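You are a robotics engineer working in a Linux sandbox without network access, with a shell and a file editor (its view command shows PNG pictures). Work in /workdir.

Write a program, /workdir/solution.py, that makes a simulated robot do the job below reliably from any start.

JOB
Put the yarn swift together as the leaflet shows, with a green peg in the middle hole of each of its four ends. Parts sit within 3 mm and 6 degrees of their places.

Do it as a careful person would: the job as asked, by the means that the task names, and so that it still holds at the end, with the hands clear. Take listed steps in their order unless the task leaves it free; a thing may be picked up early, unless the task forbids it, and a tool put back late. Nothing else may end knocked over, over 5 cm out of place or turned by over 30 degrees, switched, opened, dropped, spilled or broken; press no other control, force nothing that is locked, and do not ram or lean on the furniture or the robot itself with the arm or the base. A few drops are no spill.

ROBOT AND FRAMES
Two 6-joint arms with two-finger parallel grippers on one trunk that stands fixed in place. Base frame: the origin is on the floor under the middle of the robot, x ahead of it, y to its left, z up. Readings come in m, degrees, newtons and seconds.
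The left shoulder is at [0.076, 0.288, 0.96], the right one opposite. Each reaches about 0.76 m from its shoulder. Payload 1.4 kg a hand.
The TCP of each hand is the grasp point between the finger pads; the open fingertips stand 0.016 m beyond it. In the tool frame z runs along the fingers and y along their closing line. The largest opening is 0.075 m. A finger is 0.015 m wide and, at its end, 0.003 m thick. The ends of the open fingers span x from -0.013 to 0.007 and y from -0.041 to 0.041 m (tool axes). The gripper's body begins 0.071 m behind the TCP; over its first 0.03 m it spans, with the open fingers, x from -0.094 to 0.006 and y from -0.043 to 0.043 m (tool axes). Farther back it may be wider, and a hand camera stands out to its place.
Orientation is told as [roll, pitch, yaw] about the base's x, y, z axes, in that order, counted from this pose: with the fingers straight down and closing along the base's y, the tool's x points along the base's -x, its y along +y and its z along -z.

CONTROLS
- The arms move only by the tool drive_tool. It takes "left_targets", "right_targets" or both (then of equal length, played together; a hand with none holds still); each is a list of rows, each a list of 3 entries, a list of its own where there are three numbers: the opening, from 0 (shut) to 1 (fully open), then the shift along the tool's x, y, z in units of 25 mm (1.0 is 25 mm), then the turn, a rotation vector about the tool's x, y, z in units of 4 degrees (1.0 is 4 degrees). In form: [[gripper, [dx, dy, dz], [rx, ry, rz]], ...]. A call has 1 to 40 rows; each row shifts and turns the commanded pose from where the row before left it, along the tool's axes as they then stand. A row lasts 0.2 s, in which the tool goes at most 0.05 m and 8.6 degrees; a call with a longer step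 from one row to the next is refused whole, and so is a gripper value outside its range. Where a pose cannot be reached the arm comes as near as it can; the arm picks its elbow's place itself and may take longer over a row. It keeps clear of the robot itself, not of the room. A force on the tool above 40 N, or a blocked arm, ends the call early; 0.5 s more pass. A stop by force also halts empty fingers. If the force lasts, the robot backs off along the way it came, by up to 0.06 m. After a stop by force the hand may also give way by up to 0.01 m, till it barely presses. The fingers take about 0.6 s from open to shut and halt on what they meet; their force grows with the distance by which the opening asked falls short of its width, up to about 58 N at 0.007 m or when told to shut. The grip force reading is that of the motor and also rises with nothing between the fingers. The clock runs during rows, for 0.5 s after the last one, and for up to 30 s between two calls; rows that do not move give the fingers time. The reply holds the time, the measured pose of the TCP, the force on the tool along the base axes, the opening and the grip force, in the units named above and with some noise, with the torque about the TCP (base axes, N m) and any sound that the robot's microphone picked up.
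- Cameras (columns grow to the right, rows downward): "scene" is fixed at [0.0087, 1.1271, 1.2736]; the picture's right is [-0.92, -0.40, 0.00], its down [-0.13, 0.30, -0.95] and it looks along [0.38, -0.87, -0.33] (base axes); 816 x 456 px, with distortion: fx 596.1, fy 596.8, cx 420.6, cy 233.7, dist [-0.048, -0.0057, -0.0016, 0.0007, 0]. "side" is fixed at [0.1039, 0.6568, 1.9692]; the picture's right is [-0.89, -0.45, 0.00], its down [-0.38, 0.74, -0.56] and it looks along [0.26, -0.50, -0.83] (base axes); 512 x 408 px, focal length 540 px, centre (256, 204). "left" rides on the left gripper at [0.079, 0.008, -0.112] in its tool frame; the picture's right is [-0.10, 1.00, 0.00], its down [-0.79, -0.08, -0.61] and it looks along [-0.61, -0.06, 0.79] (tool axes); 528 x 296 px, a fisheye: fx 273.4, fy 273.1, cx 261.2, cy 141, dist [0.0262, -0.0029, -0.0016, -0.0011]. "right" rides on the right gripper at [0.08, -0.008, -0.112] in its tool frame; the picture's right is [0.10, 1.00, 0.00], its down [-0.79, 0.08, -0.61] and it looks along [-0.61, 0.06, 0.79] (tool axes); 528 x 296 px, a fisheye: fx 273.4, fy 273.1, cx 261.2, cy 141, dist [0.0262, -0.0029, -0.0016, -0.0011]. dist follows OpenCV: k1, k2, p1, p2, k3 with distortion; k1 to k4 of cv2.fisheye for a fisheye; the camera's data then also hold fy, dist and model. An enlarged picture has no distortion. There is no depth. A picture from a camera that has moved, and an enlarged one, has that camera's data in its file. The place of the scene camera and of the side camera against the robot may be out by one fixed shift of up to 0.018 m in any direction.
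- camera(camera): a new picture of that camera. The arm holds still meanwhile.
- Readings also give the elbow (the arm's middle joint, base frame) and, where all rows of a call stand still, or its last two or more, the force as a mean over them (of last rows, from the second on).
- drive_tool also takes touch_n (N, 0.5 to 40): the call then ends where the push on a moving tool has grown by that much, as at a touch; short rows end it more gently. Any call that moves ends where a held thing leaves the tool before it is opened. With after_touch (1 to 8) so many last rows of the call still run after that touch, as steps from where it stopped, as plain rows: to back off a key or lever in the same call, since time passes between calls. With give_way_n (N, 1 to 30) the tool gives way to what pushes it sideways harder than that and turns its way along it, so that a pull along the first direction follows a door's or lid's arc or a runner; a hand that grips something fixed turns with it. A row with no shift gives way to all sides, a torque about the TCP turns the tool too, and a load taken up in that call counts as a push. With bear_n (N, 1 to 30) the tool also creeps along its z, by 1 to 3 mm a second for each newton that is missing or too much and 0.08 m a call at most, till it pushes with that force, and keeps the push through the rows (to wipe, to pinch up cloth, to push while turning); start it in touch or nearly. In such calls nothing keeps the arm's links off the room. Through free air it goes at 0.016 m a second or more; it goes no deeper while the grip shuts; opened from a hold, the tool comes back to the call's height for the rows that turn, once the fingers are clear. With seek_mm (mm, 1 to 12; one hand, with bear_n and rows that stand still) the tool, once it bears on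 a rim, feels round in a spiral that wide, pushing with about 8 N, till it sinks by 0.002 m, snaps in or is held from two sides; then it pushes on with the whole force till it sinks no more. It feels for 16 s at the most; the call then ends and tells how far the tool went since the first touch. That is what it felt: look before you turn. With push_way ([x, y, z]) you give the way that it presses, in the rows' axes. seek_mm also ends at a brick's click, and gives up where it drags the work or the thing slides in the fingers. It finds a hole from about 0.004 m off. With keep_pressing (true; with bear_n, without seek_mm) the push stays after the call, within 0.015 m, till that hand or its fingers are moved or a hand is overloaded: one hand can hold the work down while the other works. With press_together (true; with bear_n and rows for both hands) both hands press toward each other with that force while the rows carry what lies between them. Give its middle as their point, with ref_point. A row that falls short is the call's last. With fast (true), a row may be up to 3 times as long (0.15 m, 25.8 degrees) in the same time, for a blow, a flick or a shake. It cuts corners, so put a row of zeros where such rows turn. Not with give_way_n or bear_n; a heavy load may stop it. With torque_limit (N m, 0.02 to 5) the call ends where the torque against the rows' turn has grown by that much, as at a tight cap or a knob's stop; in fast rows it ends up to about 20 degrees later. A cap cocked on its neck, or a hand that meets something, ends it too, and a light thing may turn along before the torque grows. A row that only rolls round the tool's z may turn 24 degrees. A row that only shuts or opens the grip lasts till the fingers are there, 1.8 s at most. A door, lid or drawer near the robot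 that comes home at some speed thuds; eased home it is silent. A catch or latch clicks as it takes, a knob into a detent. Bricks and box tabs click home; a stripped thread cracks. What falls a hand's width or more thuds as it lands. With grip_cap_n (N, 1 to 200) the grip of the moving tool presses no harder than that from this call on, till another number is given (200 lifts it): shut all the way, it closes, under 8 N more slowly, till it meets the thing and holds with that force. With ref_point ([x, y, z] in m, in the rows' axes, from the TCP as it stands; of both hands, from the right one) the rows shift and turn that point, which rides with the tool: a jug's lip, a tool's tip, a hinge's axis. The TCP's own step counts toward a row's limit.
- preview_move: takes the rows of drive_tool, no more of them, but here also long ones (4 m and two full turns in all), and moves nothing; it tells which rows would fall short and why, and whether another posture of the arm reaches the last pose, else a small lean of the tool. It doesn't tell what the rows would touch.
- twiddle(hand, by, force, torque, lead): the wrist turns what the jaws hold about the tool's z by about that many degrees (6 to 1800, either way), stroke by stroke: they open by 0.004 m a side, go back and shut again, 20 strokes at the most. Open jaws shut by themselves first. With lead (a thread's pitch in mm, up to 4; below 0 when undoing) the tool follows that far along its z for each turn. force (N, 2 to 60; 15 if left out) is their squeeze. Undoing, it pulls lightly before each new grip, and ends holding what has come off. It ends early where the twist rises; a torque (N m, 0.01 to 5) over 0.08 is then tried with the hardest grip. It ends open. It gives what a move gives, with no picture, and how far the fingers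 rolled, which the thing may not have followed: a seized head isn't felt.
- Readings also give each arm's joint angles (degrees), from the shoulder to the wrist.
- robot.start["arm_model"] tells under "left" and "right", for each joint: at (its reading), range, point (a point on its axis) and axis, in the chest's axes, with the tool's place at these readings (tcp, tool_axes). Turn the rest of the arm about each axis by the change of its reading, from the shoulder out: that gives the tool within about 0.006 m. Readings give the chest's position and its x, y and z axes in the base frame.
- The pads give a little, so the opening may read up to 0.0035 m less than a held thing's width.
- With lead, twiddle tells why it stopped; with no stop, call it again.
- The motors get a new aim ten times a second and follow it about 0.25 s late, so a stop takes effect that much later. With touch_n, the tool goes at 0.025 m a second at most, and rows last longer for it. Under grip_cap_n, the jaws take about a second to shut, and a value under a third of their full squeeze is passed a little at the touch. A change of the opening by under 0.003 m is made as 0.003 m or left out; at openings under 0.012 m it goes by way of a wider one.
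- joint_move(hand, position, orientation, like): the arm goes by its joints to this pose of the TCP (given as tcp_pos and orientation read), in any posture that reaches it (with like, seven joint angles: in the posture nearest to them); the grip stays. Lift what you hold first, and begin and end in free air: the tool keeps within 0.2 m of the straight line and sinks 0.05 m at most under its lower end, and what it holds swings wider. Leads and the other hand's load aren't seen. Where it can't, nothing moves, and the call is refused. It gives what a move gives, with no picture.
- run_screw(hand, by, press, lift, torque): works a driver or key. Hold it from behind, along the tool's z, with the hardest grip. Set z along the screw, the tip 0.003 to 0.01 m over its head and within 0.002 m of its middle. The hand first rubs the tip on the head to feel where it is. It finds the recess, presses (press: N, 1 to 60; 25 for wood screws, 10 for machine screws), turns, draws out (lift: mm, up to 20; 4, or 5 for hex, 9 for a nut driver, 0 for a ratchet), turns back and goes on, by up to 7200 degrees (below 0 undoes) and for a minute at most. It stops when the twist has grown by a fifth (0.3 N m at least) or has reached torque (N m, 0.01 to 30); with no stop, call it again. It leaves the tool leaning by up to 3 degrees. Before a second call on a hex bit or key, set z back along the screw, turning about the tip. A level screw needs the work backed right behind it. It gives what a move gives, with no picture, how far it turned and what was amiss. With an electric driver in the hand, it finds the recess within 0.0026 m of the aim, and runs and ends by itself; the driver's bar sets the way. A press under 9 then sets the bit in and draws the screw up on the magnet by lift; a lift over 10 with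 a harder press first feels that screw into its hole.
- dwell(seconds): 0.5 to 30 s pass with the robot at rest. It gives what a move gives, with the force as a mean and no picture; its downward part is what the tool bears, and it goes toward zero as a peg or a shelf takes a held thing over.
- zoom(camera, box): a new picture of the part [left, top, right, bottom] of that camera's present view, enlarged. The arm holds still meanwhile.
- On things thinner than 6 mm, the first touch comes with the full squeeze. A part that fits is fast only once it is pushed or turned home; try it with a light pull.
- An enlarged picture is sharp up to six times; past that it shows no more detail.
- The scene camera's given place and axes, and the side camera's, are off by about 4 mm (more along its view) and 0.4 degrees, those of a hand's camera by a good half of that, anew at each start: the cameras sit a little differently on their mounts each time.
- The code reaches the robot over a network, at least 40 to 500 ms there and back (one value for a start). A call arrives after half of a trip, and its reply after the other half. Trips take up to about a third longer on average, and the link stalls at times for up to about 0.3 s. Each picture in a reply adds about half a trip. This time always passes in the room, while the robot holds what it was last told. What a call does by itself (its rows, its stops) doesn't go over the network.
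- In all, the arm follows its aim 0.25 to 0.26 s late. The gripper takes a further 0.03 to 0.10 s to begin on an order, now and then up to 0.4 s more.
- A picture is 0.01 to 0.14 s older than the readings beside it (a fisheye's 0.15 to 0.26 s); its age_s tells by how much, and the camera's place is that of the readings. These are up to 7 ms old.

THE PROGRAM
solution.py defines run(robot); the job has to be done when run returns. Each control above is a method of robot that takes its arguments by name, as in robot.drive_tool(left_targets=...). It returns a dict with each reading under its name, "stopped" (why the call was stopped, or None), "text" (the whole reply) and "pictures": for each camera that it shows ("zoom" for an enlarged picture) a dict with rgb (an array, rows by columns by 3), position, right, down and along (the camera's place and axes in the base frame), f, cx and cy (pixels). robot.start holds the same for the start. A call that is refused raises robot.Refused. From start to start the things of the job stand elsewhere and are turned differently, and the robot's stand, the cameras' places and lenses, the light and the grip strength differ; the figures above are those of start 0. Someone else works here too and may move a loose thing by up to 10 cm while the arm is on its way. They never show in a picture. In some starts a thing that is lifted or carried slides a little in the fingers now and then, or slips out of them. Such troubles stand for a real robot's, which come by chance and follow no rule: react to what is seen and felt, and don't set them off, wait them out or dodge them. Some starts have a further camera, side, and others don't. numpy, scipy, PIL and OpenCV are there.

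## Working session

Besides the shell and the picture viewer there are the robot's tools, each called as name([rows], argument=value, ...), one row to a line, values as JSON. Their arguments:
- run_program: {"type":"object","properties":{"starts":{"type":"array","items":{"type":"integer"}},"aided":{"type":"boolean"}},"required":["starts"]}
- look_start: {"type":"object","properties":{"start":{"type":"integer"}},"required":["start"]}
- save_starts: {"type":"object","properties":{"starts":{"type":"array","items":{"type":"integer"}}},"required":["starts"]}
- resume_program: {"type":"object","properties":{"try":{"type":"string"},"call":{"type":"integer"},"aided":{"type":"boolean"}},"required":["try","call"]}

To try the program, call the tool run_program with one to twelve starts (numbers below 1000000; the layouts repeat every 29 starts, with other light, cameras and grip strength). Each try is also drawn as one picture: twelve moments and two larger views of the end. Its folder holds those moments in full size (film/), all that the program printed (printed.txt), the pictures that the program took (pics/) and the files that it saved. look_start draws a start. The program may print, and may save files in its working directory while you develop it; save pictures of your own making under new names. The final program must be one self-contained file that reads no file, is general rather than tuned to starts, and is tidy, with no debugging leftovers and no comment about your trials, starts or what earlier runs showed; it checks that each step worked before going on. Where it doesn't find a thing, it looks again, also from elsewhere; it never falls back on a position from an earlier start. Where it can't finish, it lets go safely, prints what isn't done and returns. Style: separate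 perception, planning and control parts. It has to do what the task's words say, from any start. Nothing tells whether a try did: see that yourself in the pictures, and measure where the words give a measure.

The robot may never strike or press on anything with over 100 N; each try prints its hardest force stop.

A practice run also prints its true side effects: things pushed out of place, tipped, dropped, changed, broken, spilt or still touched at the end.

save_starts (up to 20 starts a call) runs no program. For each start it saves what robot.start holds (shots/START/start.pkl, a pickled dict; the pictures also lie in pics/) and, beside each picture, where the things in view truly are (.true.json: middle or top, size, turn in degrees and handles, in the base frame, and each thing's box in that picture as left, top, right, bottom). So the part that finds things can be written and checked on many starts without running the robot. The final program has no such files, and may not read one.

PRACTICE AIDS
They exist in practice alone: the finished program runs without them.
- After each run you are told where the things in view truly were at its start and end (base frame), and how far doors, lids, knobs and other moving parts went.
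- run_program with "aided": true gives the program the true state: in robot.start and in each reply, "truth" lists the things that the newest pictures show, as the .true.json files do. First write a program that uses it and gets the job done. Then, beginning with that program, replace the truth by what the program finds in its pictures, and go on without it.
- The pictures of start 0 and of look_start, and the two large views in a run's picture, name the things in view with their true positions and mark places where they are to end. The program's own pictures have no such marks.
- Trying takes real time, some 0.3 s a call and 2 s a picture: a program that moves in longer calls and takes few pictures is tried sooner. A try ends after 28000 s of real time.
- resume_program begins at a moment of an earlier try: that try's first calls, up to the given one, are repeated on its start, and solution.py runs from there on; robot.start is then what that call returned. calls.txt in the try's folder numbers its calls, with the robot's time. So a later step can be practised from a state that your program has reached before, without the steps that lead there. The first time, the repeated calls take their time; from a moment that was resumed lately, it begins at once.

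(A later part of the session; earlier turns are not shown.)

```bash
cd /workdir && cat src/b_perception.py | sed -n 1,420p
```

```text
# ======================================================================================
# Perception
# ======================================================================================

GRIPPER_GREY = 0.25     # the fingers' brightness where the table's is 1
SURE_SUPPORT, FARTHEST_VIEW = 0.76, 0.85    # what it takes to believe in a thing at first sight
MAP_STEP = 0.002
MAP_X, MAP_Y = np.arange(0.15, 0.95, MAP_STEP), np.arange(-0.75, 0.75, MAP_STEP)


def ramp(values, zero, one):
    return np.clip((values - zero) / (one - zero), 0, 1)


def likeness(rgb, colour):
    """How much each white-balanced pixel looks like the colour class, from 0 to 1."""
    logs = np.log(np.maximum(rgb, 0) + 0.01)
    red, blue, light = logs[..., 0] - logs[..., 1], logs[..., 2] - logs[..., 1], rgb[..., 1]
    if colour == WOOD:
        return ramp(blue, -0.1, -0.25) * ramp(red, -0.1, 0.03) * ramp(red + 0.35 * blue, 0.2, 0.12) \
            * ramp(light, 0.2, 0.35)
    if colour == DARK:
        return ramp(red, 0.05, 0.18) * ramp(red + 0.35 * blue, 0.04, 0.11) * ramp(light, 0.8, 0.55)
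    if colour == GREEN:
        return ramp(red, -0.15, -0.35) * ramp(blue, -0.03, -0.15)
    if colour == SHADED:
        return np.maximum(likeness(rgb, GREEN), ramp(light, 0.34, 0.24))
    if colour == SLATE:
        return ramp(blue - red, -0.2, -0.05) * ramp(red, -0.35, -0.2) * ramp(light, 0.8, 0.6)
    grey = ramp(np.hypot(red, blue), 0.22, 0.12)
    return grey * ramp(light, 0.25, 0.5) if colour == WHITE else grey * ramp(light, 1.0, 0.5)


def likenesses(rgb, colours):
    """The likeness of each column of pixels to its own colour class."""
    like = np.zeros(rgb.shape[:2])
    for colour in set(colours):
        like[:, colours == colour] = likeness(rgb[:, colours == colour], colour)
    return like


def whiteness(rgb):
    """Like the white class, but only where it is well lit."""
    return likeness(rgb, WHITE) * ramp(rgb[..., 1], 0.55, 0.9)


def camera_pose(shot):
    axes = np.array([shot["right"], shot["down"], shot["along"]]).T
    left, _, right = np.linalg.svd(axes)
    return rigid(left @ right, shot["position"])


class Picture:
    """An enlarged, distortion-free picture of a hand camera, placed in the room."""

    def __init__(self, shot, mount, tool, doubt, opening, gains=None):
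        self.tool, self.pose, self.doubt = tool, tool @ mount, doubt
        self.focal, self.centre = shot["f"], np.array([shot["cx"], shot["cy"]]) - 0.5
        raw = cv2.GaussianBlur(shot["rgb"].astype(np.float32), (0, 0), 0.6)
        self.size = np.array(raw.shape[1::-1])
        gripper = np.zeros(raw.shape[:2], np.uint8)
        for hull in gripper_hulls(opening):
            outline = np.clip(self.project(carry(tool, hull))[0], -1e5, 1e5)
            cv2.fillConvexPoly(gripper, cv2.convexHull(outline.round().astype(np.int32)), 1)
        self.gains = self._white_balance(raw, gripper) if gains is None else gains
        self.rgb = raw * self.gains
        margin = 2 * int(0.012 * self.focal) + 1
        self.clear = 1.0 - cv2.dilate(gripper, np.ones((margin, margin), np.uint8)).astype(np.float32)

    @staticmethod
    def _white_balance(raw, gripper):
        """Gains that make the grey fingers neutral and the brightest wide grey surface 1."""
        fingers = raw[cv2.erode(gripper, np.ones((25, 25), np.uint8)) > 0]
        fingers = fingers[fingers[:, 1] <= np.percentile(fingers[:, 1], 70)]
        gains = GRIPPER_GREY / np.median(fingers, axis=0)
        seen = (raw * gains)[(gripper == 0) & (whiteness(raw * gains) > 0.5)]
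        if len(seen) > 0.1 * gripper.size:
            gains = gains / np.percentile(seen[:, 1], 70)
        return gains.astype(np.float32)

    @property
    def eye(self):
        return self.pose[:3, 3]

    def moved(self, motion):
        other = copy.copy(self)
        other.tool, other.pose = motion @ self.tool, motion @ self.pose
        return other

    def project(self, points):
        """Pixels and depths of points of the room."""
        local = (points - self.eye) @ self.pose[:3, :3]
        depth = local[..., 2]
        return local[..., :2] / np.maximum(depth, 0.005)[..., None] * self.focal + self.centre, depth

    def remoteness(self, point):
        """How far a point seems to shift over the table for each radian that the camera errs."""
        sight = self.eye - point
        return np.linalg.norm(sight) / max(unit(sight)[2], 0.4)

    def sample(self, image, pixels):
        pixels = pixels.astype(np.float32)
        return cv2.remap(image, pixels[..., 0], pixels[..., 1], cv2.INTER_LINEAR)

    def shows(self, points, border=2.0):
        pixels, depth = self.project(points)
        inside = (depth > 0.02) & np.all((pixels > border) & (pixels < self.size - 1 - border), axis=-1)
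        return inside & (self.sample(self.clear, pixels[None])[0] > 0.99)

    def from_above(self, image, height):
        """The image laid on the level plane at this height, and where the plane is in view."""
        x, y = np.meshgrid(MAP_X, MAP_Y, indexing="ij")
        pixels, depth = self.project(np.stack([x, y, np.full_like(x, height)], axis=-1))
        seen = (self.sample(self.clear, pixels) > 0.99) & (depth > 0.02)
        return self.sample(image.astype(np.float32), pixels), seen.astype(np.float32)


@dataclass
class Item:
    """A part at a pose; spread tells how far it may be from there."""
    shape: Shape
    pose: np.ndarray
    spread: np.ndarray = field(default_factory=lambda: spread(5, 3, 2, 4))
    held: bool = False
    pivot: np.ndarray = field(default_factory=lambda: np.zeros(3))  # the point that it would turn about
    support: float = 0.0    # the share of its outline that the picture bears out
    merit: float = 0.0      # edge points borne out around its middle, less those that are not
    seen: int = 0           # outline points in view
    remoteness: float = 0.0     # of the view that it was seen in
    leaning: np.ndarray = None  # the further step, in its own axes, that the picture alone asks for
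    doubt: np.ndarray = None    # the covariance of that step

    @property
    def place(self):
        return self.pose[:3, 3]

    @property
    def reach(self):
        """How far from the item's edges to look for those of the picture."""
        if self.held:
            return 1.6 * self.spread[2]
        return np.clip(1.6 * self.spread[1], 0.004, 0.03 if self.shape is BOARD else 0.014 if self.shape.boxes else 0.01)

    @property
    def found(self):
        return self.seen >= 25 and self.support >= 0.55

    def moved(self, motion):
        return replace(self, pose=motion @ self.pose)


def nearest_gap(points, things):
    return min([item.shape.distance(carry(inverse(item.pose), points)).min() for item in things], default=1.0)


def visible_edges(picture, item, scene):
    """The item's edge samples that the picture should show, with a flag for outline edges."""
    eye = carry(inverse(item.pose), picture.eye)
    edges = item.shape.outline(eye)
    sight = unit(eye - edges["point"])
    one, other = (edges["face"] * sight).sum(axis=1), (edges["other_face"] * sight).sum(axis=1)
    outline = (one * other < 0) & ~edges["hole"]
    steep = np.minimum(one, other) > np.where(edges["colour"] == SHADED, 0.08, 0.3)
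    keep = np.where(edges["hole"], one > 0.15, outline | steep)
    keep &= picture.shows(carry(item.pose, edges["point"]))
    edges, outline = edges[keep], outline[keep]
    lifted = edges["point"] + 0.0002 * (edges["face"] + edges["other_face"])
    lifted[edges["hole"]] += 0.002 * edges["face"][edges["hole"]]
    keep = np.ones(len(edges), bool)
    for body in scene:
        local = inverse(body.pose)
        keep &= ~body.shape.hides(carry(local @ item.pose, lifted), carry(local, picture.eye))
    return edges[keep], outline[keep]


def edge_frames(picture, pose, edges):
    """Each edge sample's pixel, its direction there, and the outward direction across it."""
    points, rotation = carry(pose, edges["point"]), pose[:3, :3]
    pixels = picture.project(points)[0]
    along = unit(picture.project(points + 1e-4 * edges["tangent"] @ rotation.T)[0] - pixels)
    outward = np.where(edges["hole"][:, None], edges["other_face"], edges["face"] + edges["other_face"])
    lean = picture.project(points + 1e-4 * outward @ rotation.T)[0] - pixels
    across = along[:, ::-1] * (1, -1)
    return pixels, along, across * np.where((across * lean).sum(axis=1) < 0, -1, 1)[:, None]


def slide(picture, items, scene, reach=0.024):
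    """How well the items' outlines show at best, and the motion over the table that brings them there."""
    samples = []
    for item in items:
        edges, outline = visible_edges(picture, item, scene)
        edges = edges[(outline | edges["hole"]) & (edges["colour"] == item.shape.colour)]
        samples.append((edges, carry(item.pose, edges["point"]), edge_frames(picture, item.pose, edges)[2]))
    edges, points, across = (np.concatenate(part) for part in zip(*samples))
    if len(edges) < 10:
        return 0.0, np.eye(4)
    edges, points, across = (part[::1 + len(part) // 120] for part in (edges, points, across))
    steps = np.arange(-reach, reach + 0.001, 0.002)
    shifts = np.array(list(itertools.product(steps, steps, [0.0])))
    best = (-1.0, None)
    for yaw in np.arange(-6, 6.1, 1.5) if items[0].shape.boxes else [0.0]:
        turned = swayed(items[0].place, np.radians([0, 0, 0, 0, 0, yaw]))
        pixels = picture.project(carry(turned, points) + shifts[:, None])[0]
        inner, outer = (picture.sample(picture.rgb, pixels + way * across) for way in (-2.5, 2.5))
        lighter = inner.mean(axis=2) - outer.mean(axis=2)
        contrast = np.linalg.norm(inner - outer, axis=2) / (0.15 + np.minimum(inner, outer).mean(axis=2))
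        kind = np.where(edges["hole"], lighter > 0, 1.3 - likenesses(outer, edges["colour"]))
        score = np.sqrt(np.minimum(contrast, 0.4)) * kind * likenesses(inner, edges["colour"])
        score = (score * picture.sample(picture.clear, pixels)).mean(axis=1)
        score *= 1 - 0.15 * np.linalg.norm(shifts, axis=1) / reach - 0.01 * abs(yaw)
        if score.max() > best[0]:
            best = score.max(), shift(*shifts[score.argmax()]) @ turned
    return best


@dataclass
class Match:
    """Edge samples of a part, each with the picture's edge that was found for it."""
    edges: np.ndarray
    outline: np.ndarray     # whether the sample is on the part's outline
    targets: np.ndarray     # pixels
    across: np.ndarray
    valid: np.ndarray
    likeness: np.ndarray    # of the pixels on the part's side
    contrast: np.ndarray


def match_edges(picture, pose, edges, outline, reach):
    """For each edge sample, the best fitting image edge within reach pixels across it."""
    pixels, along, across = edge_frames(picture, pose, edges)
    steps = np.arange(-reach - 2, reach + 2.01, 0.5)
    track = pixels[:, None] + steps[:, None] * across[:, None]
    colours = sum(picture.sample(picture.rgb, track + side * along[:, None]) for side in (-1, 0, 1)) / 3
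    clear = picture.sample(picture.clear, track) > 0.99
    like = likenesses(colours.swapaxes(0, 1), edges["colour"]).T
    slope = np.linalg.norm(colours[:, 2:] - colours[:, :-2], axis=2)[:, 2:-2]
    light = colours.mean(axis=2)
    inner, outer = like[:, :-8], like[:, 8:]
    darker = light[:, :-8] - light[:, 8:]
    kind = np.where(outline[:, None], 1.15 - outer, 0.3)
    kind[(outline & (edges["colour"] == SHADED))[:, None] & (outer > 0.5)] = 0.0
    kind = np.where(edges["hole"][:, None], darker > 0, kind) * (inner + 0.05)
    here = slope[:, 1:-1]
    contrast = here / (0.15 + np.minimum(light[:, :-8], light[:, 8:]))
    peak = (here >= slope[:, :-2]) & (here >= slope[:, 2:]) & (contrast > 0.035) & clear[:, 4:-4]
    score = peak * np.sqrt(contrast) * kind * np.exp(-(steps[4:-4] / reach)**2)
    best, rows = score.argmax(axis=1), np.arange(len(edges))
    before, at, after = (slope[rows, best + k] for k in range(3))
    offset = steps[best + 4] + 0.25 * (before - after) / np.minimum(before - 2 * at + after, -1e-9)
    valid = (score[rows, best] > 0) & (abs(offset) < reach + 1)
    targets = pixels + np.where(valid, offset, 0)[:, None] * across
    return Match(edges, outline, targets, across, valid, inner[rows, best], contrast[rows, best])


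def edge_equations(picture, points, match):
    """Pixel misses, and how they change as each point moves through the room."""
    (pixels, depth), targets, across = picture.project(points), match.targets, match.across
    slant = (pixels - picture.centre) / picture.focal
    gradient = np.c_[across, -(across * slant).sum(axis=1)] * (picture.focal / depth)[:, None]
    return ((pixels - targets) * across).sum(axis=1), gradient @ picture.pose[:3, :3].T


def lever(pose, points, gradient):
    return np.c_[gradient @ pose[:3, :3], np.cross(points - pose[:3, 3], gradient) @ pose[:3, :3]]


def shared_errors(match, points):
    """Ways in which many edge samples err alike, one to a column, each at its usual size in pixels.

    Blur and shadow shift whole edges, above all those on the table, and a peg's flats alter its girth.
    """
    edges = match.edges
    kinds = edges["kind"][:, None] == np.unique(edges["kind"])
    on_table = points[:, 2] < TABLE + 0.002
    girth = (edges["colour"] == GREEN) & (abs(edges["tangent"][:, 2]) > 0.9)
    return np.c_[kinds * np.where(on_table, 0.6, 0.25)[:, None], 0.25 * match.outline, girth]


def fit(picture, items, others=()):
    """Moves the camera and the items, each within its doubt, until their edges match.

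    Others only hide things. Returns the corrected picture and the moved items.
    """
    prior = block_diag(np.linalg.inv(picture.doubt), *[np.diag(item.spread**-2) for item in items])
    state = np.zeros(len(prior))

    def placed():
        sway = swayed(picture.tool[:3, 3], state[:6])
        return picture.moved(sway), [
            replace(item, pose=(sway if item.held else np.eye(4)) @ item.pose @ swayed(item.pivot, own),
                    support=0.0, seen=0)
            for item, own in zip(items, state[6:].reshape(-1, 6))]

    widest = np.array([item.reach * picture.focal / np.linalg.norm(item.place - picture.eye)
                       for item in items]).clip(3, 40)
    for radii in np.round(np.vstack([widest, np.geomspace(widest, 2, 6), np.full(len(items), 2)])):
        view, current = placed()
        matches, evidence = {}, {}
        for k, item in enumerate(current):
            edges, outline = visible_edges(view, item, current + list(others))
            if len(edges):
                matches[k] = match_edges(view, item.pose, edges, outline, radii[k])
        for _ in range(3):
            normal, pull = prior.copy(), -prior @ state
            for k, match in matches.items():
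                points = carry(current[k].pose, match.edges["point"])
                miss, gradient = edge_equations(view, points, match)
                rows = np.c_[lever(shift(*view.tool[:3, 3]), points, gradient) * (0 if items[k].held else -1),
                             lever(current[k].pose @ shift(*items[k].pivot), points, gradient)]
                scale = max(0.5, radii[k] / 4)
                weight = match.valid / (1 + (miss / scale)**2)**1.5 / (4 * scale**2)
                shared = shared_errors(match, points)
                felt = shared.T * weight
                weighted = rows.T * weight - (felt @ rows).T @ np.linalg.solve(felt @ shared + np.eye(len(felt)), felt)
                columns = np.r_[:6, 6 * k + 6:6 * k + 12]
                normal[np.ix_(columns, columns)] += weighted @ rows
                pull[columns] -= weighted @ miss
                evidence[k] = weighted[6:] @ rows[:, 6:], -weighted[6:] @ miss
            state = state + np.linalg.solve(normal, pull)
            view, current = placed()
    view.doubt = np.linalg.inv(normal)[:6, :6]
    for k, (information, pull) in evidence.items():
        current[k].doubt = np.linalg.inv(information + np.diag(spread(50, 50, 30, 30)**-2))
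        current[k].leaning = current[k].doubt @ pull
        judge(view, current[k], matches[k])
    return view, current


def judge(picture, item, match):
    """Notes how well the picture bears the item out, by its weaker kind of edges."""
    edges = match.edges
    near = match.valid & (abs(edge_equations(picture, carry(item.pose, edges["point"]), match)[0]) < 1.2)
    coloured = match.likeness > 0.25
    good = near & (coloured | (match.contrast > 0.12) | (edges["colour"] == STEEL))
    telling = match.outline | edges["hole"]
    lengthwise = abs(edges["tangent"][:, np.subtract(*item.shape.bounds()).argmin()]) > 0.9999
    shares = [good[group].mean() for group in (telling & lengthwise, telling & ~lengthwise) if group.sum() >= 8]
    item.support = (0.7 * min(shares, default=0.0) + 0.3 * max(shares, default=0.0)) \
        * ramp((good & coloured).sum() / max(good.sum(), 1), 0.05, 0.3)
    item.seen = int(telling.sum())
    item.remoteness = picture.remoteness(item.place)
    middle = abs(edges["point"][:, 0]) < 0.021
    item.merit = (good & middle).sum() - 2.0 * (telling & middle & ~good).sum()


def peaks(score, threshold, gap, count):
    """Map cells of the best scores, at least gap apart."""
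    score, found = score.copy(), []
    while len(found) < count and score.max() > threshold:
        i, j = np.unravel_index(score.argmax(), score.shape)
        found.append((i, j))
        cv2.circle(score, (int(j), int(i)), int(gap / MAP_STEP), -1.0, -1)
    return found


def spot_slabs(picture, like, length, width, height, count=4):
    """Level poses at which a rectangle of this likeness and size may lie, best first."""
    like, seen = picture.from_above(like, height)
    evidence = cv2.resize((2 * like - 1) * seen, None, fx=0.5, fy=0.5, interpolation=cv2.INTER_AREA)
    rows, columns = evidence.shape
    side = int(np.hypot(rows, columns)) + 1
    inner = [int(size / MAP_STEP / 4) * 2 + 1 for size in (length, width)]
    outer = [inner[0] + 10, inner[1] + 6]
    best, best_yaw = np.full(evidence.shape, -1, np.float32), np.zeros(evidence.shape)
    for yaw in range(-90, 90, 3):
        warp = cv2.getRotationMatrix2D((columns / 2, rows / 2), -yaw, 1)
        warp[:, 2] += (side / 2 - columns / 2, side / 2 - rows / 2)
        turned = cv2.warpAffine(evidence, warp, (side, side))
        core, whole = (cv2.boxFilter(turned, -1, tuple(size[::-1]), normalize=False) for size in (inner, outer))
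        ring = np.prod(outer) - np.prod(inner)
        score = 0.6 * core / np.prod(inner) - 0.4 * (whole - core) / ring
        score = cv2.warpAffine(score, warp, (columns, rows), flags=cv2.INTER_LINEAR | cv2.WARP_INVERSE_MAP)
        best_yaw[score > best], best = yaw, np.maximum(score, best)
    best = cv2.resize(best, None, fx=2, fy=2, interpolation=cv2.INTER_CUBIC)
    return [level(MAP_X[i], MAP_Y[j], height, best_yaw[i // 2, j // 2])
            for i, j in peaks(best, 0.35, max(0.03, width), count)]


def spot_discs(picture, height, count=4):
    """Level poses at which a white ring with a dark hole may lie, best first."""
    light, seen = picture.from_above(np.log(picture.rgb[..., 1] + 0.05), height)
    white = picture.from_above(whiteness(picture.rgb), height)[0]
    radius = np.hypot(*np.mgrid[-18:19, -18:19]) * MAP_STEP

    def mean(image, near, far):
        kernel = ((radius >= near) & (radius <= far)).astype(np.float32)
        return cv2.filter2D(image, -1, kernel / kernel.sum())

    face = mean(light, 0.009, 0.019)
    blotchy = np.sqrt(np.maximum(mean(light**2, 0.009, 0.019) - face**2, 0))
    score = np.minimum(face - mean(light, 0, 0.003), 0.5) + np.minimum(face - mean(light, 0.027, 0.034), 0.3)
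    score = (score - 3 * blotchy) * (mean(white * seen, 0.009, 0.019) > 0.8) * seen
    return [level(MAP_X[i], MAP_Y[j], height) for i, j in peaks(score, 0.12, 0.03, count)]


def spot_pegs(picture, height, count=6):
    """Poses at which a peg may stand with its shoulder at this height, best first."""
    green = likeness(picture.rgb, GREEN)

    def layer(z):
        like, seen = picture.from_above(green, height + z)
        return cv2.blur((2 * like - 1) * seen, (5, 5))

    body = np.mean([layer(z) for z in np.linspace(0.005, PEG_LENGTH - 0.005, 6)], axis=0)
    ends = np.mean([layer(z) for z in (-0.022, -0.014, PEG_LENGTH + 0.014)], axis=0)
    return [level(MAP_X[i], MAP_Y[j], height) for i, j in peaks(0.7 * body - 0.3 * ends, 0.55, 0.04, count)]


def spot(picture, shape):
    """Guesses at where things of this shape are in the picture."""
    if shape is BOARD:
        like = np.max([likeness(picture.rgb, colour) for colour in (SLATE, WOOD, DARK, GREEN)], axis=0)
        return [Item(shape, pose, spread(100, 1, 0.3, 15))
                for pose in spot_slabs(picture, like, *BOARD_SIZE[:2], TABLE + BOARD_SIZE[2], count=3)]
    if shape is DISC:
        return [Item(shape, raised(pose, -DISC_HEIGHT / 2), spread(100, 4, 4, 0.01))
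                for pose in spot_discs(picture, TABLE + 0.016)]
    if shape is SEATED_PEG:
        return [Item(shape, pose, spread(100, 1, 1, 0.01))
                for height in (SOCKET_TOP, 2 * BAR_HEIGHT + DISC_HEIGHT) for pose in spot_pegs(picture, TABLE + height)]
```

```bash
cd /workdir && cat src/b_perception.py | sed -n 420,780p
```

```text
                for height in (SOCKET_TOP, 2 * BAR_HEIGHT + DISC_HEIGHT) for pose in spot_pegs(picture, TABLE + height)]
    if shape is PEG:
        poses = spot_slabs(picture, likeness(picture.rgb, GREEN), PEG_LENGTH, 2 * PEG_RADIUS, TABLE + 0.011)
        return [Item(shape, pose @ turn("z", yaw) @ LYING @ shift(z=-PEG_LENGTH / 2), spread((5, 100), 100, (10, 4), 0.01))
                for pose in poses for yaw in (0, 180)]
    length = 2 * shape.bounds()[1][0]
    return [Item(shape, raised(pose, -0.005), spread(100, 8, (0.5, 2), 15))
            for pose in spot_slabs(picture, likeness(picture.rgb, shape.colour), length, BAR_WIDTH, TABLE + 0.022)]


PEGS = ("first peg", "second peg", "third peg", "fourth peg")
BOARDS = ("one board", "other board")
FEET, ARMS = ("base", "cross foot"), ("lower arm", "upper arm")
STAND = (*FEET, "disc")
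SHAPES = {**dict.fromkeys(BOARDS, BOARD), "base": BASE, "cross foot": FOOT, "lower arm": LOWER_ARM,
          "upper arm": UPPER_ARM_BAR, **dict.fromkeys(PEGS, SEATED_PEG), "disc": DISC}
TWINS = {BASE: FOOT, FOOT: BASE, LOWER_ARM: UPPER_ARM_BAR, UPPER_ARM_BAR: LOWER_ARM}


class Scene:
    """Where the things were last seen."""

    def __init__(self):
        self.things = {}
        self.lost = {}      # where things were last known to be before they went missing
        self.built = {}     # the parts of the swift so far, each with its place on the base
        self.swift = None   # the base's pose, as all the parts on its pin tell it
        self.spin = 0.0     # how far the arms have turned on the pin
        self.sockets = []   # those that pegs were taken from
        self.helper = []    # the hand that steadies the swift, while it does

    def besides(self, *names):
        return [item for name, item in self.things.items() if name not in names] + self.sockets + self.helper

    def boards(self):
        return [self.things[name] for name in BOARDS if name in self.things]

    def obstacles(self, *names):
        """The things but these, and the room that the seated pegs would sweep if the arms turned."""
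        pegs = [self.place_of(name) for name in PEGS if name in self.built]
        sweep = [Item(PEGS_SWEEP, level(*self.swift[:2, 3], pose[2, 3])) for pose in pegs[:1]]
        return self.besides(*names) + sweep

    def place_of(self, name):
        return self.swift @ turn("z", 0.0 if name in STAND else self.spin) @ self.built[name]

    def expected(self, name):
        """The thing as remembered; set exactly level if it seems to rest as it should."""
        item = self.things[name]
        if item.held:
            return item
        if item.shape is PEG:
            return Item(PEG, item.pose, spread((2, 5), 5, (4, 2), 0.01))
        x, y, z = item.place
        on_board = nearest_gap([(x, y, TABLE + 0.003)], self.boards()) < 0
        if item.shape is BOARD:
            rest, lean = TABLE + BOARD_SIZE[2], 0.4
        elif item.shape is DISC:
            rest, lean = TABLE + on_board * BOARD_SIZE[2] + DISC_HEIGHT / 2, 0.3
        elif item.shape.boxes:
            rest, lean = TABLE + on_board * RAIL_TOP + BAR_HEIGHT / 2, 0.1
        else:
            rest, lean = TABLE + SOCKET_TOP, 1.2
        yaw = 3 if item.shape.boxes else 0.01
        if name in self.built:
            rocks = name not in STAND and "upper arm" in self.built
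            return Item(item.shape, self.place_of(name), spread(3, 0.4, max(lean, 1.0 * rocks), yaw))
        if lean_of(item.pose) < 2.5 and abs(z - rest) < 0.005:
            return Item(item.shape, level(x, y, rest, yaw_of(item.pose)), spread(5, 0.4, lean, yaw))
        return Item(item.shape, item.pose, spread(5, 3, (1, 2) if item.shape.boxes else 3, yaw))

    def update(self, items, unsure=()):
        """Remembers the items; hidden parts of the swift follow those that were seen."""
        self.things.update(items)
        on_pin = {name: items[name] for name in self.built if name in items and name not in (*PEGS, *unsure)}
        if not on_pin:
            return

        def turned(names):
            turns = [wrap(yaw_of(on_pin[name].pose) - yaw_of(self.place_of(name)), 180)
                     for name in names if name in on_pin]
            return np.mean(turns) if turns else 0.0

        weights = [item.pose[:2, :2] @ np.linalg.inv(item.doubt)[:2, :2] @ item.pose[:2, :2].T
                   for item in on_pin.values()]
        centre = np.linalg.solve(sum(weights), sum(w @ item.place[:2] for w, item in zip(weights, on_pin.values())))
        self.swift = level(*centre, self.swift[2, 3], yaw_of(self.swift) + turned(FEET))
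        self.spin += turned(ARMS)
        self.arrange(set(self.built) - set(items))

    def arrange(self, names):
        for name in names:
            self.things[name] = replace(self.things[name], pose=self.place_of(name))


class Reckoning:
    """A Kalman filter over both arms' errors and the things' places (x, y and yaw).

    A thing seen from two postures shows how the arm errs, and that in turn corrects the places
    of all the things that this arm has seen.
    """
    ARM_DOUBT = np.array([0.5, 0.8, 0.8, 4, 2, 4, 2.5, 2.5, 2.5, 25, 25, 25, 1, 1, 1, 0.3, 0.2, 0.2])
    TIP_DOUBT = 0.004       # the readings are much truer in position than in orientation
    PLANAR = [0, 1, 5]
    UNKNOWN, RESTLESS = spread(100, 0, 0, 30)[PLANAR], spread(0.7, 0, 0, 0.3)[PLANAR]

    def __init__(self, arms, scene):
        self.arms, self.scene = arms, scene
        self.joints = {arm.side: np.zeros(6) for arm in arms}
        blocks = {arm.side: self._arm_doubt(arm) for arm in arms}
        blocks.update(dict.fromkeys(SHAPES, np.diag(self.UNKNOWN**2)))
        self.covariance = block_diag(*blocks.values())
        ends = np.cumsum([len(block) for block in blocks.values()])
        self.slots = {name: np.arange(end - len(blocks[name]), end) for name, end in zip(blocks, ends)}

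    def _arm_doubt(self, arm):
        doubt = np.diag(self.ARM_DOUBT**2)
        slope = arm.sensitivity(shift(*ARM_ROOT[arm.side] + (0.38, 0, -0.1)) @ pointing(10))[:3]
        gain = doubt @ slope.T @ np.linalg.inv(slope @ doubt @ slope.T + self.TIP_DOUBT**2 * np.eye(3))
        return doubt - gain @ slope @ doubt

    def _fade(self, slots, kept, sizes):
        self.covariance[slots] *= kept
        self.covariance[:, slots] *= kept
        self.covariance[slots, slots] += np.square(sizes)

    def forget(self, name):
        self._fade(self.slots[name], 0.0, self.UNKNOWN)

    def expect(self, arm, read):
        """The tool's likely true pose at a new reading, and the covariance of that."""
        joints, slots = joints_of(arm.side, read)[0], self.slots[arm.side]
        kept = 0.98 * np.exp(-np.linalg.norm(joints - self.joints[arm.side]) / 60)
        sway = self.ARM_DOUBT[arm.SWAY] * (1 + (arm.joint_errors(read)[2] / 12)**2)
        self._fade(slots[arm.SWAY], kept, sway * np.sqrt(1 - kept**2))
        arm.errors[arm.SWAY] *= kept
        self.joints[arm.side] = joints
        slope = arm.sensitivity(read)
        doubt = slope @ self.covariance[np.ix_(slots, slots)] @ slope.T
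        return arm.true_pose(read), doubt + np.diag(spread(0.1, 0.1, 0.01, 0.01)**2)

    def learn(self, arm, read, tool, items, guesses):
        """Takes in items as a picture with the tool at this pose shows them, and as they were expected."""
        guesses = dict(guesses)
        for name, item in sorted(items.items(), key=lambda pair: pair[1].remoteness):
            built = name in self.scene.built
            if item.held or item.shape is PEG or built and name in PEGS:
                continue
            mark = "base" if built else name
            self._fade(self.slots[mark], 1.0, self.RESTLESS)
            for moved in (False, True):
                if moved:
                    self.forget(mark)
                seen = item.moved(arm.true_pose(read) @ inverse(tool))
                change = self._update(*self._surprise(arm, read, mark, seen, guesses[name], built and name in ARMS))
                if change is not None:
                    self._apply(change, guesses)
                    break

    def _surprise(self, arm, read, mark, seen, guess, spins):
        """How the thing as seen differs from the guess: the difference, its slope and its noise."""
        axes = block_diag(seen.pose[:3, :3], seen.pose[:3, :3])
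        loose = guess.spread.copy()
        loose[self.PLANAR] = 0.0005, 0.0005, 0.003 if seen.shape.boxes and not spins else 1.0
        lever = np.eye(6)
        lever[:3, 3:] = np.cross(np.eye(3), seen.place - arm.true_pose(read)[:3, 3]).T
        slope = np.zeros((6, len(self.covariance)))
        slope[:, self.slots[arm.side]] = -lever @ arm.sensitivity(read)
        slope[self.PLANAR, self.slots[mark]] = 1.0
        return (sway_between(guess.pose, seen.pose) + axes @ seen.leaning, slope,
                axes @ (seen.doubt + np.diag(loose**2)) @ axes.T)

    def _update(self, surprise, slope, noise):
        """The change that explains the surprise, or None if that is beyond belief."""
        weight = np.linalg.inv(slope @ self.covariance @ slope.T + noise)
        if surprise @ weight @ surprise > 25:
            return None
        gain = self.covariance @ slope.T @ weight
        self.covariance -= gain @ slope @ self.covariance
        self.covariance = (self.covariance + self.covariance.T) / 2
        return gain @ surprise

    def _apply(self, change, guesses):
        def motion(mark, pivot):
            x, y, yaw = change[self.slots[mark]]
            return swayed(pivot, (x, y, 0, 0, 0, yaw))

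        scene = self.scene
        for arm in self.arms:
            arm.errors += change[self.slots[arm.side]]
        swift = motion("base", scene.swift[:3, 3]) if scene.built else None
        for things in (scene.things, guesses):
            for name, item in things.items():
                things[name] = item.moved(swift if name in scene.built else motion(name, item.place))
        if scene.built:
            scene.swift = swift @ scene.swift


class Sighting:
    """What one picture shows: the items found in it, and its camera as corrected by them."""

    def __init__(self, picture, scene):
        self.picture, self.scene, self.items = picture, scene, {}

    def _cover(self, names):
        things = {**self.scene.things, **self.items}
        return [item for name, item in things.items() if name not in names and item.shape is not BOARD] + self.scene.helper

    def _accept(self, picture, items):
        motion = picture.pose @ inverse(self.picture.pose)
        self.items = {**{name: item.moved(motion) for name, item in self.items.items()}, **items}
        self.picture = picture

    def in_view(self, item):
        return self.picture.shows(carry(item.pose, item.shape.edges["point"])).mean()

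    def confirm(self, guesses, unsure=()):
        """Fits the guesses together and keeps those that the picture bears out."""
        guesses = {name: item for name, item in guesses.items() if self.in_view(item) > 0.1}
        swift = [name for name in self.scene.built if name in guesses]
        loose = [[name] for name, item in guesses.items()
                 if name not in swift and not item.held and item.shape is not BOARD]
        guesses.update({name: self._better_hold(name, item) for name, item in guesses.items() if item.held})
        for group in [swift] * bool(swift) + loose:
            others = self._cover(guesses) + [item for name, item in guesses.items() if name not in group]
            guesses.update(zip(group, self._better_start([guesses[name] for name in group], others)))
        for name in set(unsure) & set(guesses):
            guess, others = guesses[name], self._cover(guesses) + [guesses[other] for other in guesses if other != name]
            wide = replace(guess, spread=guess.spread * (3, 3, 2, 2, 2, 2))
            starts = [wide.moved(shift(z=height)) for height in (0.0, 0.006, 0.012)]
            guesses[name] = self._best_of(guess, starts, others)
        while guesses:
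            picture, items = fit(self.picture, list(guesses.values()), self._cover(guesses))
            found = {name: item for name, item in zip(guesses, items) if item.found}
            if len(found) == len(guesses):
                return self._accept(picture, found)
            guesses = {name: guesses[name] for name in found}

    def _better_start(self, guesses, others):
        """The guesses as they are, or shifted over the table together if that fits better."""
        motion = slide(self.picture, guesses, guesses + others)[1]
        slid = [guess.moved(motion) for guess in guesses]
        distance, angle = apart(guesses[0].pose, slid[0].pose)
        if distance < 0.003 and angle < 1:
            return guesses

        def borne_out(start):
            items = fit(self.picture, start, others)[1]
            return sum(item.support * item.seen for item in items) / (10 + sum(item.seen for item in items))

        return max(guesses, slid, key=borne_out)

    def _better_hold(self, name, guess):
        """The guess at a held part, allowing for it to have pivoted or slid between the fingers."""
        tool, others = self.picture.tool, self._cover([name])
        loose = replace(guess, spread=guess.spread * (2, 2, 4, 2, 2, 2))
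        starts = [loose.moved(shift(z=-sink) @ tool @ turn("y", pivot) @ inverse(tool))
                  for pivot in (0, 4, -4, 8, -8, 13, -13, 19, -19, 26, -26) for sink in (0.0, 0.006, 0.012)]
        return self._best_of(guess, starts, others)

    def _best_of(self, guess, starts, others):
        """The guess, at the pose of the first fit that is well borne out, or else of the best nearby."""
        def worth(item):
            distance, angle = apart(guess.pose, item.pose)
            return item.found * (item.support - 5 * distance - 0.003 * angle) * np.sqrt(item.seen)

        best = guess
        for count, start in enumerate([guess, *starts]):
            best = max(best, fit(self.picture, [start], others)[1][0], key=worth)
            if best.support > max(0.78, 0.94 - 0.08 * count):
                break
        return replace(guess, pose=best.pose)

    def find_swift(self):
        """Puts the scene's swift where the picture shows it, however it was shifted or its arms spun."""
        scene = self.scene
        stand, rotor = ([name for name in scene.built if (name in STAND) == low] for low in (True, False))

        def best_motion(names, centres, widest, reach):
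            items, pivot = [scene.expected(name) for name in names], scene.swift[:3, 3]
            trials = []
            for centre, yaw in itertools.product(centres, np.arange(-widest, widest + 1, 12)):
                jump = swayed(pivot, (*centre[:2] - pivot[:2], 0, 0, 0, np.radians(yaw)))
                moved = [item.moved(jump) for item in items]
                score, motion = slide(self.picture, moved, moved + self._cover(names), reach)
                trials.append((score * (1 - abs(yaw) / 900), motion @ jump))
            return max(trials, key=lambda trial: trial[0])[1]

        top = scene.things[(rotor or stand)[0]]
        likely = spot_slabs(self.picture, likeness(self.picture.rgb, top.shape.colour),
                            2 * top.shape.bounds()[1][0], BAR_WIDTH, top.place[2] + BAR_HEIGHT / 2)
        centres = [pose[:3, 3] for pose in [scene.swift, *likely]
                   if np.linalg.norm((pose - scene.swift)[:2, 3]) < 0.16
                   and all(np.linalg.norm(pose[:2, 3] - item.place[:2]) > 0.03 for item in self._cover(scene.built)
                           if not item.held)]
        scene.swift = best_motion(rotor or stand, centres, 180 if set(rotor) & set(PEGS) else 84, 0.012) @ scene.swift
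        scene.arrange(scene.built)
        if rotor:
            scene.swift, scene.spin = scene.swift @ turn("z", scene.spin), 0.0
            yaw = yaw_of(best_motion(stand, [scene.swift[:3, 3]], 84, 0.002))
            scene.swift, scene.spin = scene.swift @ turn("z", yaw), -yaw
            scene.arrange(scene.built)

    def is_twin(self, name, item):
        """Whether the middle of this bar looks more like that of its look-alike."""
        if item.shape not in TWINS:
            return False
        twin = Item(TWINS[item.shape], item.pose, spread(1, 1, 0.3, 0.3))
        own = replace(twin, shape=item.shape)
        merits = [fit(self.picture, [guess], self._cover([name]))[1][0].merit for guess in (own, twin)]
        return merits[1] >= merits[0]

    def in_line(self, first, second):
        """Whether one of two things hides the other's middle."""
        return any(front.shape.hides(carry(inverse(front.pose) @ back.pose, [np.mean(back.shape.bounds(), axis=0)]),
                                     carry(inverse(front.pose), self.picture.eye))[0]
                   for front, back in ((first, second), (second, first)))

    def _tilts(self):
        """The picture with its camera as told and, while that is in much doubt, tilted either way."""
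        sizes, axes = np.linalg.eigh(self.picture.doubt[3:5, 3:5])
        step = np.r_[0, 0, 0, np.sqrt(sizes[-1]) * axes[:, -1], 0]
        counts = (0, 1, -1, 2, -2) if sizes[-1] > np.radians(2)**2 else (0,)
        return [self.picture.moved(swayed(self.picture.tool[:3, 3], count * step)) for count in counts]

    def discover(self, name):
        """Searches the whole picture for a thing; returns whether it is there."""
        shape = SHAPES[name]
        best = (SURE_SUPPORT - 0.1 * (shape is DISC), None)     # the disc is as light as the table
        taken = [item for other, item in {**self.scene.things, **self.items}.items()
                 if other != name and item.shape.colour == shape.colour]
        gap = 0.15 if shape is BOARD else 0.025 if shape.boxes else 0.05
        for picture in self._tilts():
            for guess in spot(picture, shape) + (spot(picture, PEG) if name in self.scene.lost and name in PEGS else []):
                trial = copy.copy(self)
                trial._accept(picture, {})
                if picture.remoteness(guess.place) > FARTHEST_VIEW or trial.in_view(guess) < 0.4 \
                        or any(np.linalg.norm(guess.place[:2] - other.place[:2]) < gap for other in taken):
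                    continue
                trial.confirm({name: guess})
                item = trial.items.get(name)
                if trial.picture is not picture and item.support > best[0] and trial._plainly_shows(name, taken):
                    best = item.support, trial
            if best[0] > 0.92:
                break
        if best[1]:
            self.picture, self.items = best[1].picture, best[1].items
        return bool(best[1])

    def _plainly_shows(self, name, alike):
        """Whether enough of a thing is in view to tell it from its look-alikes."""
        item = self.items[name]
        return self.in_view(item) > (0.5 if item.shape is BOARD else 0.7) and self.picture.shows(item.place[None])[0] \
            and not any(self.in_line(item, other) for other in alike) and not self.is_twin(name, item)
```

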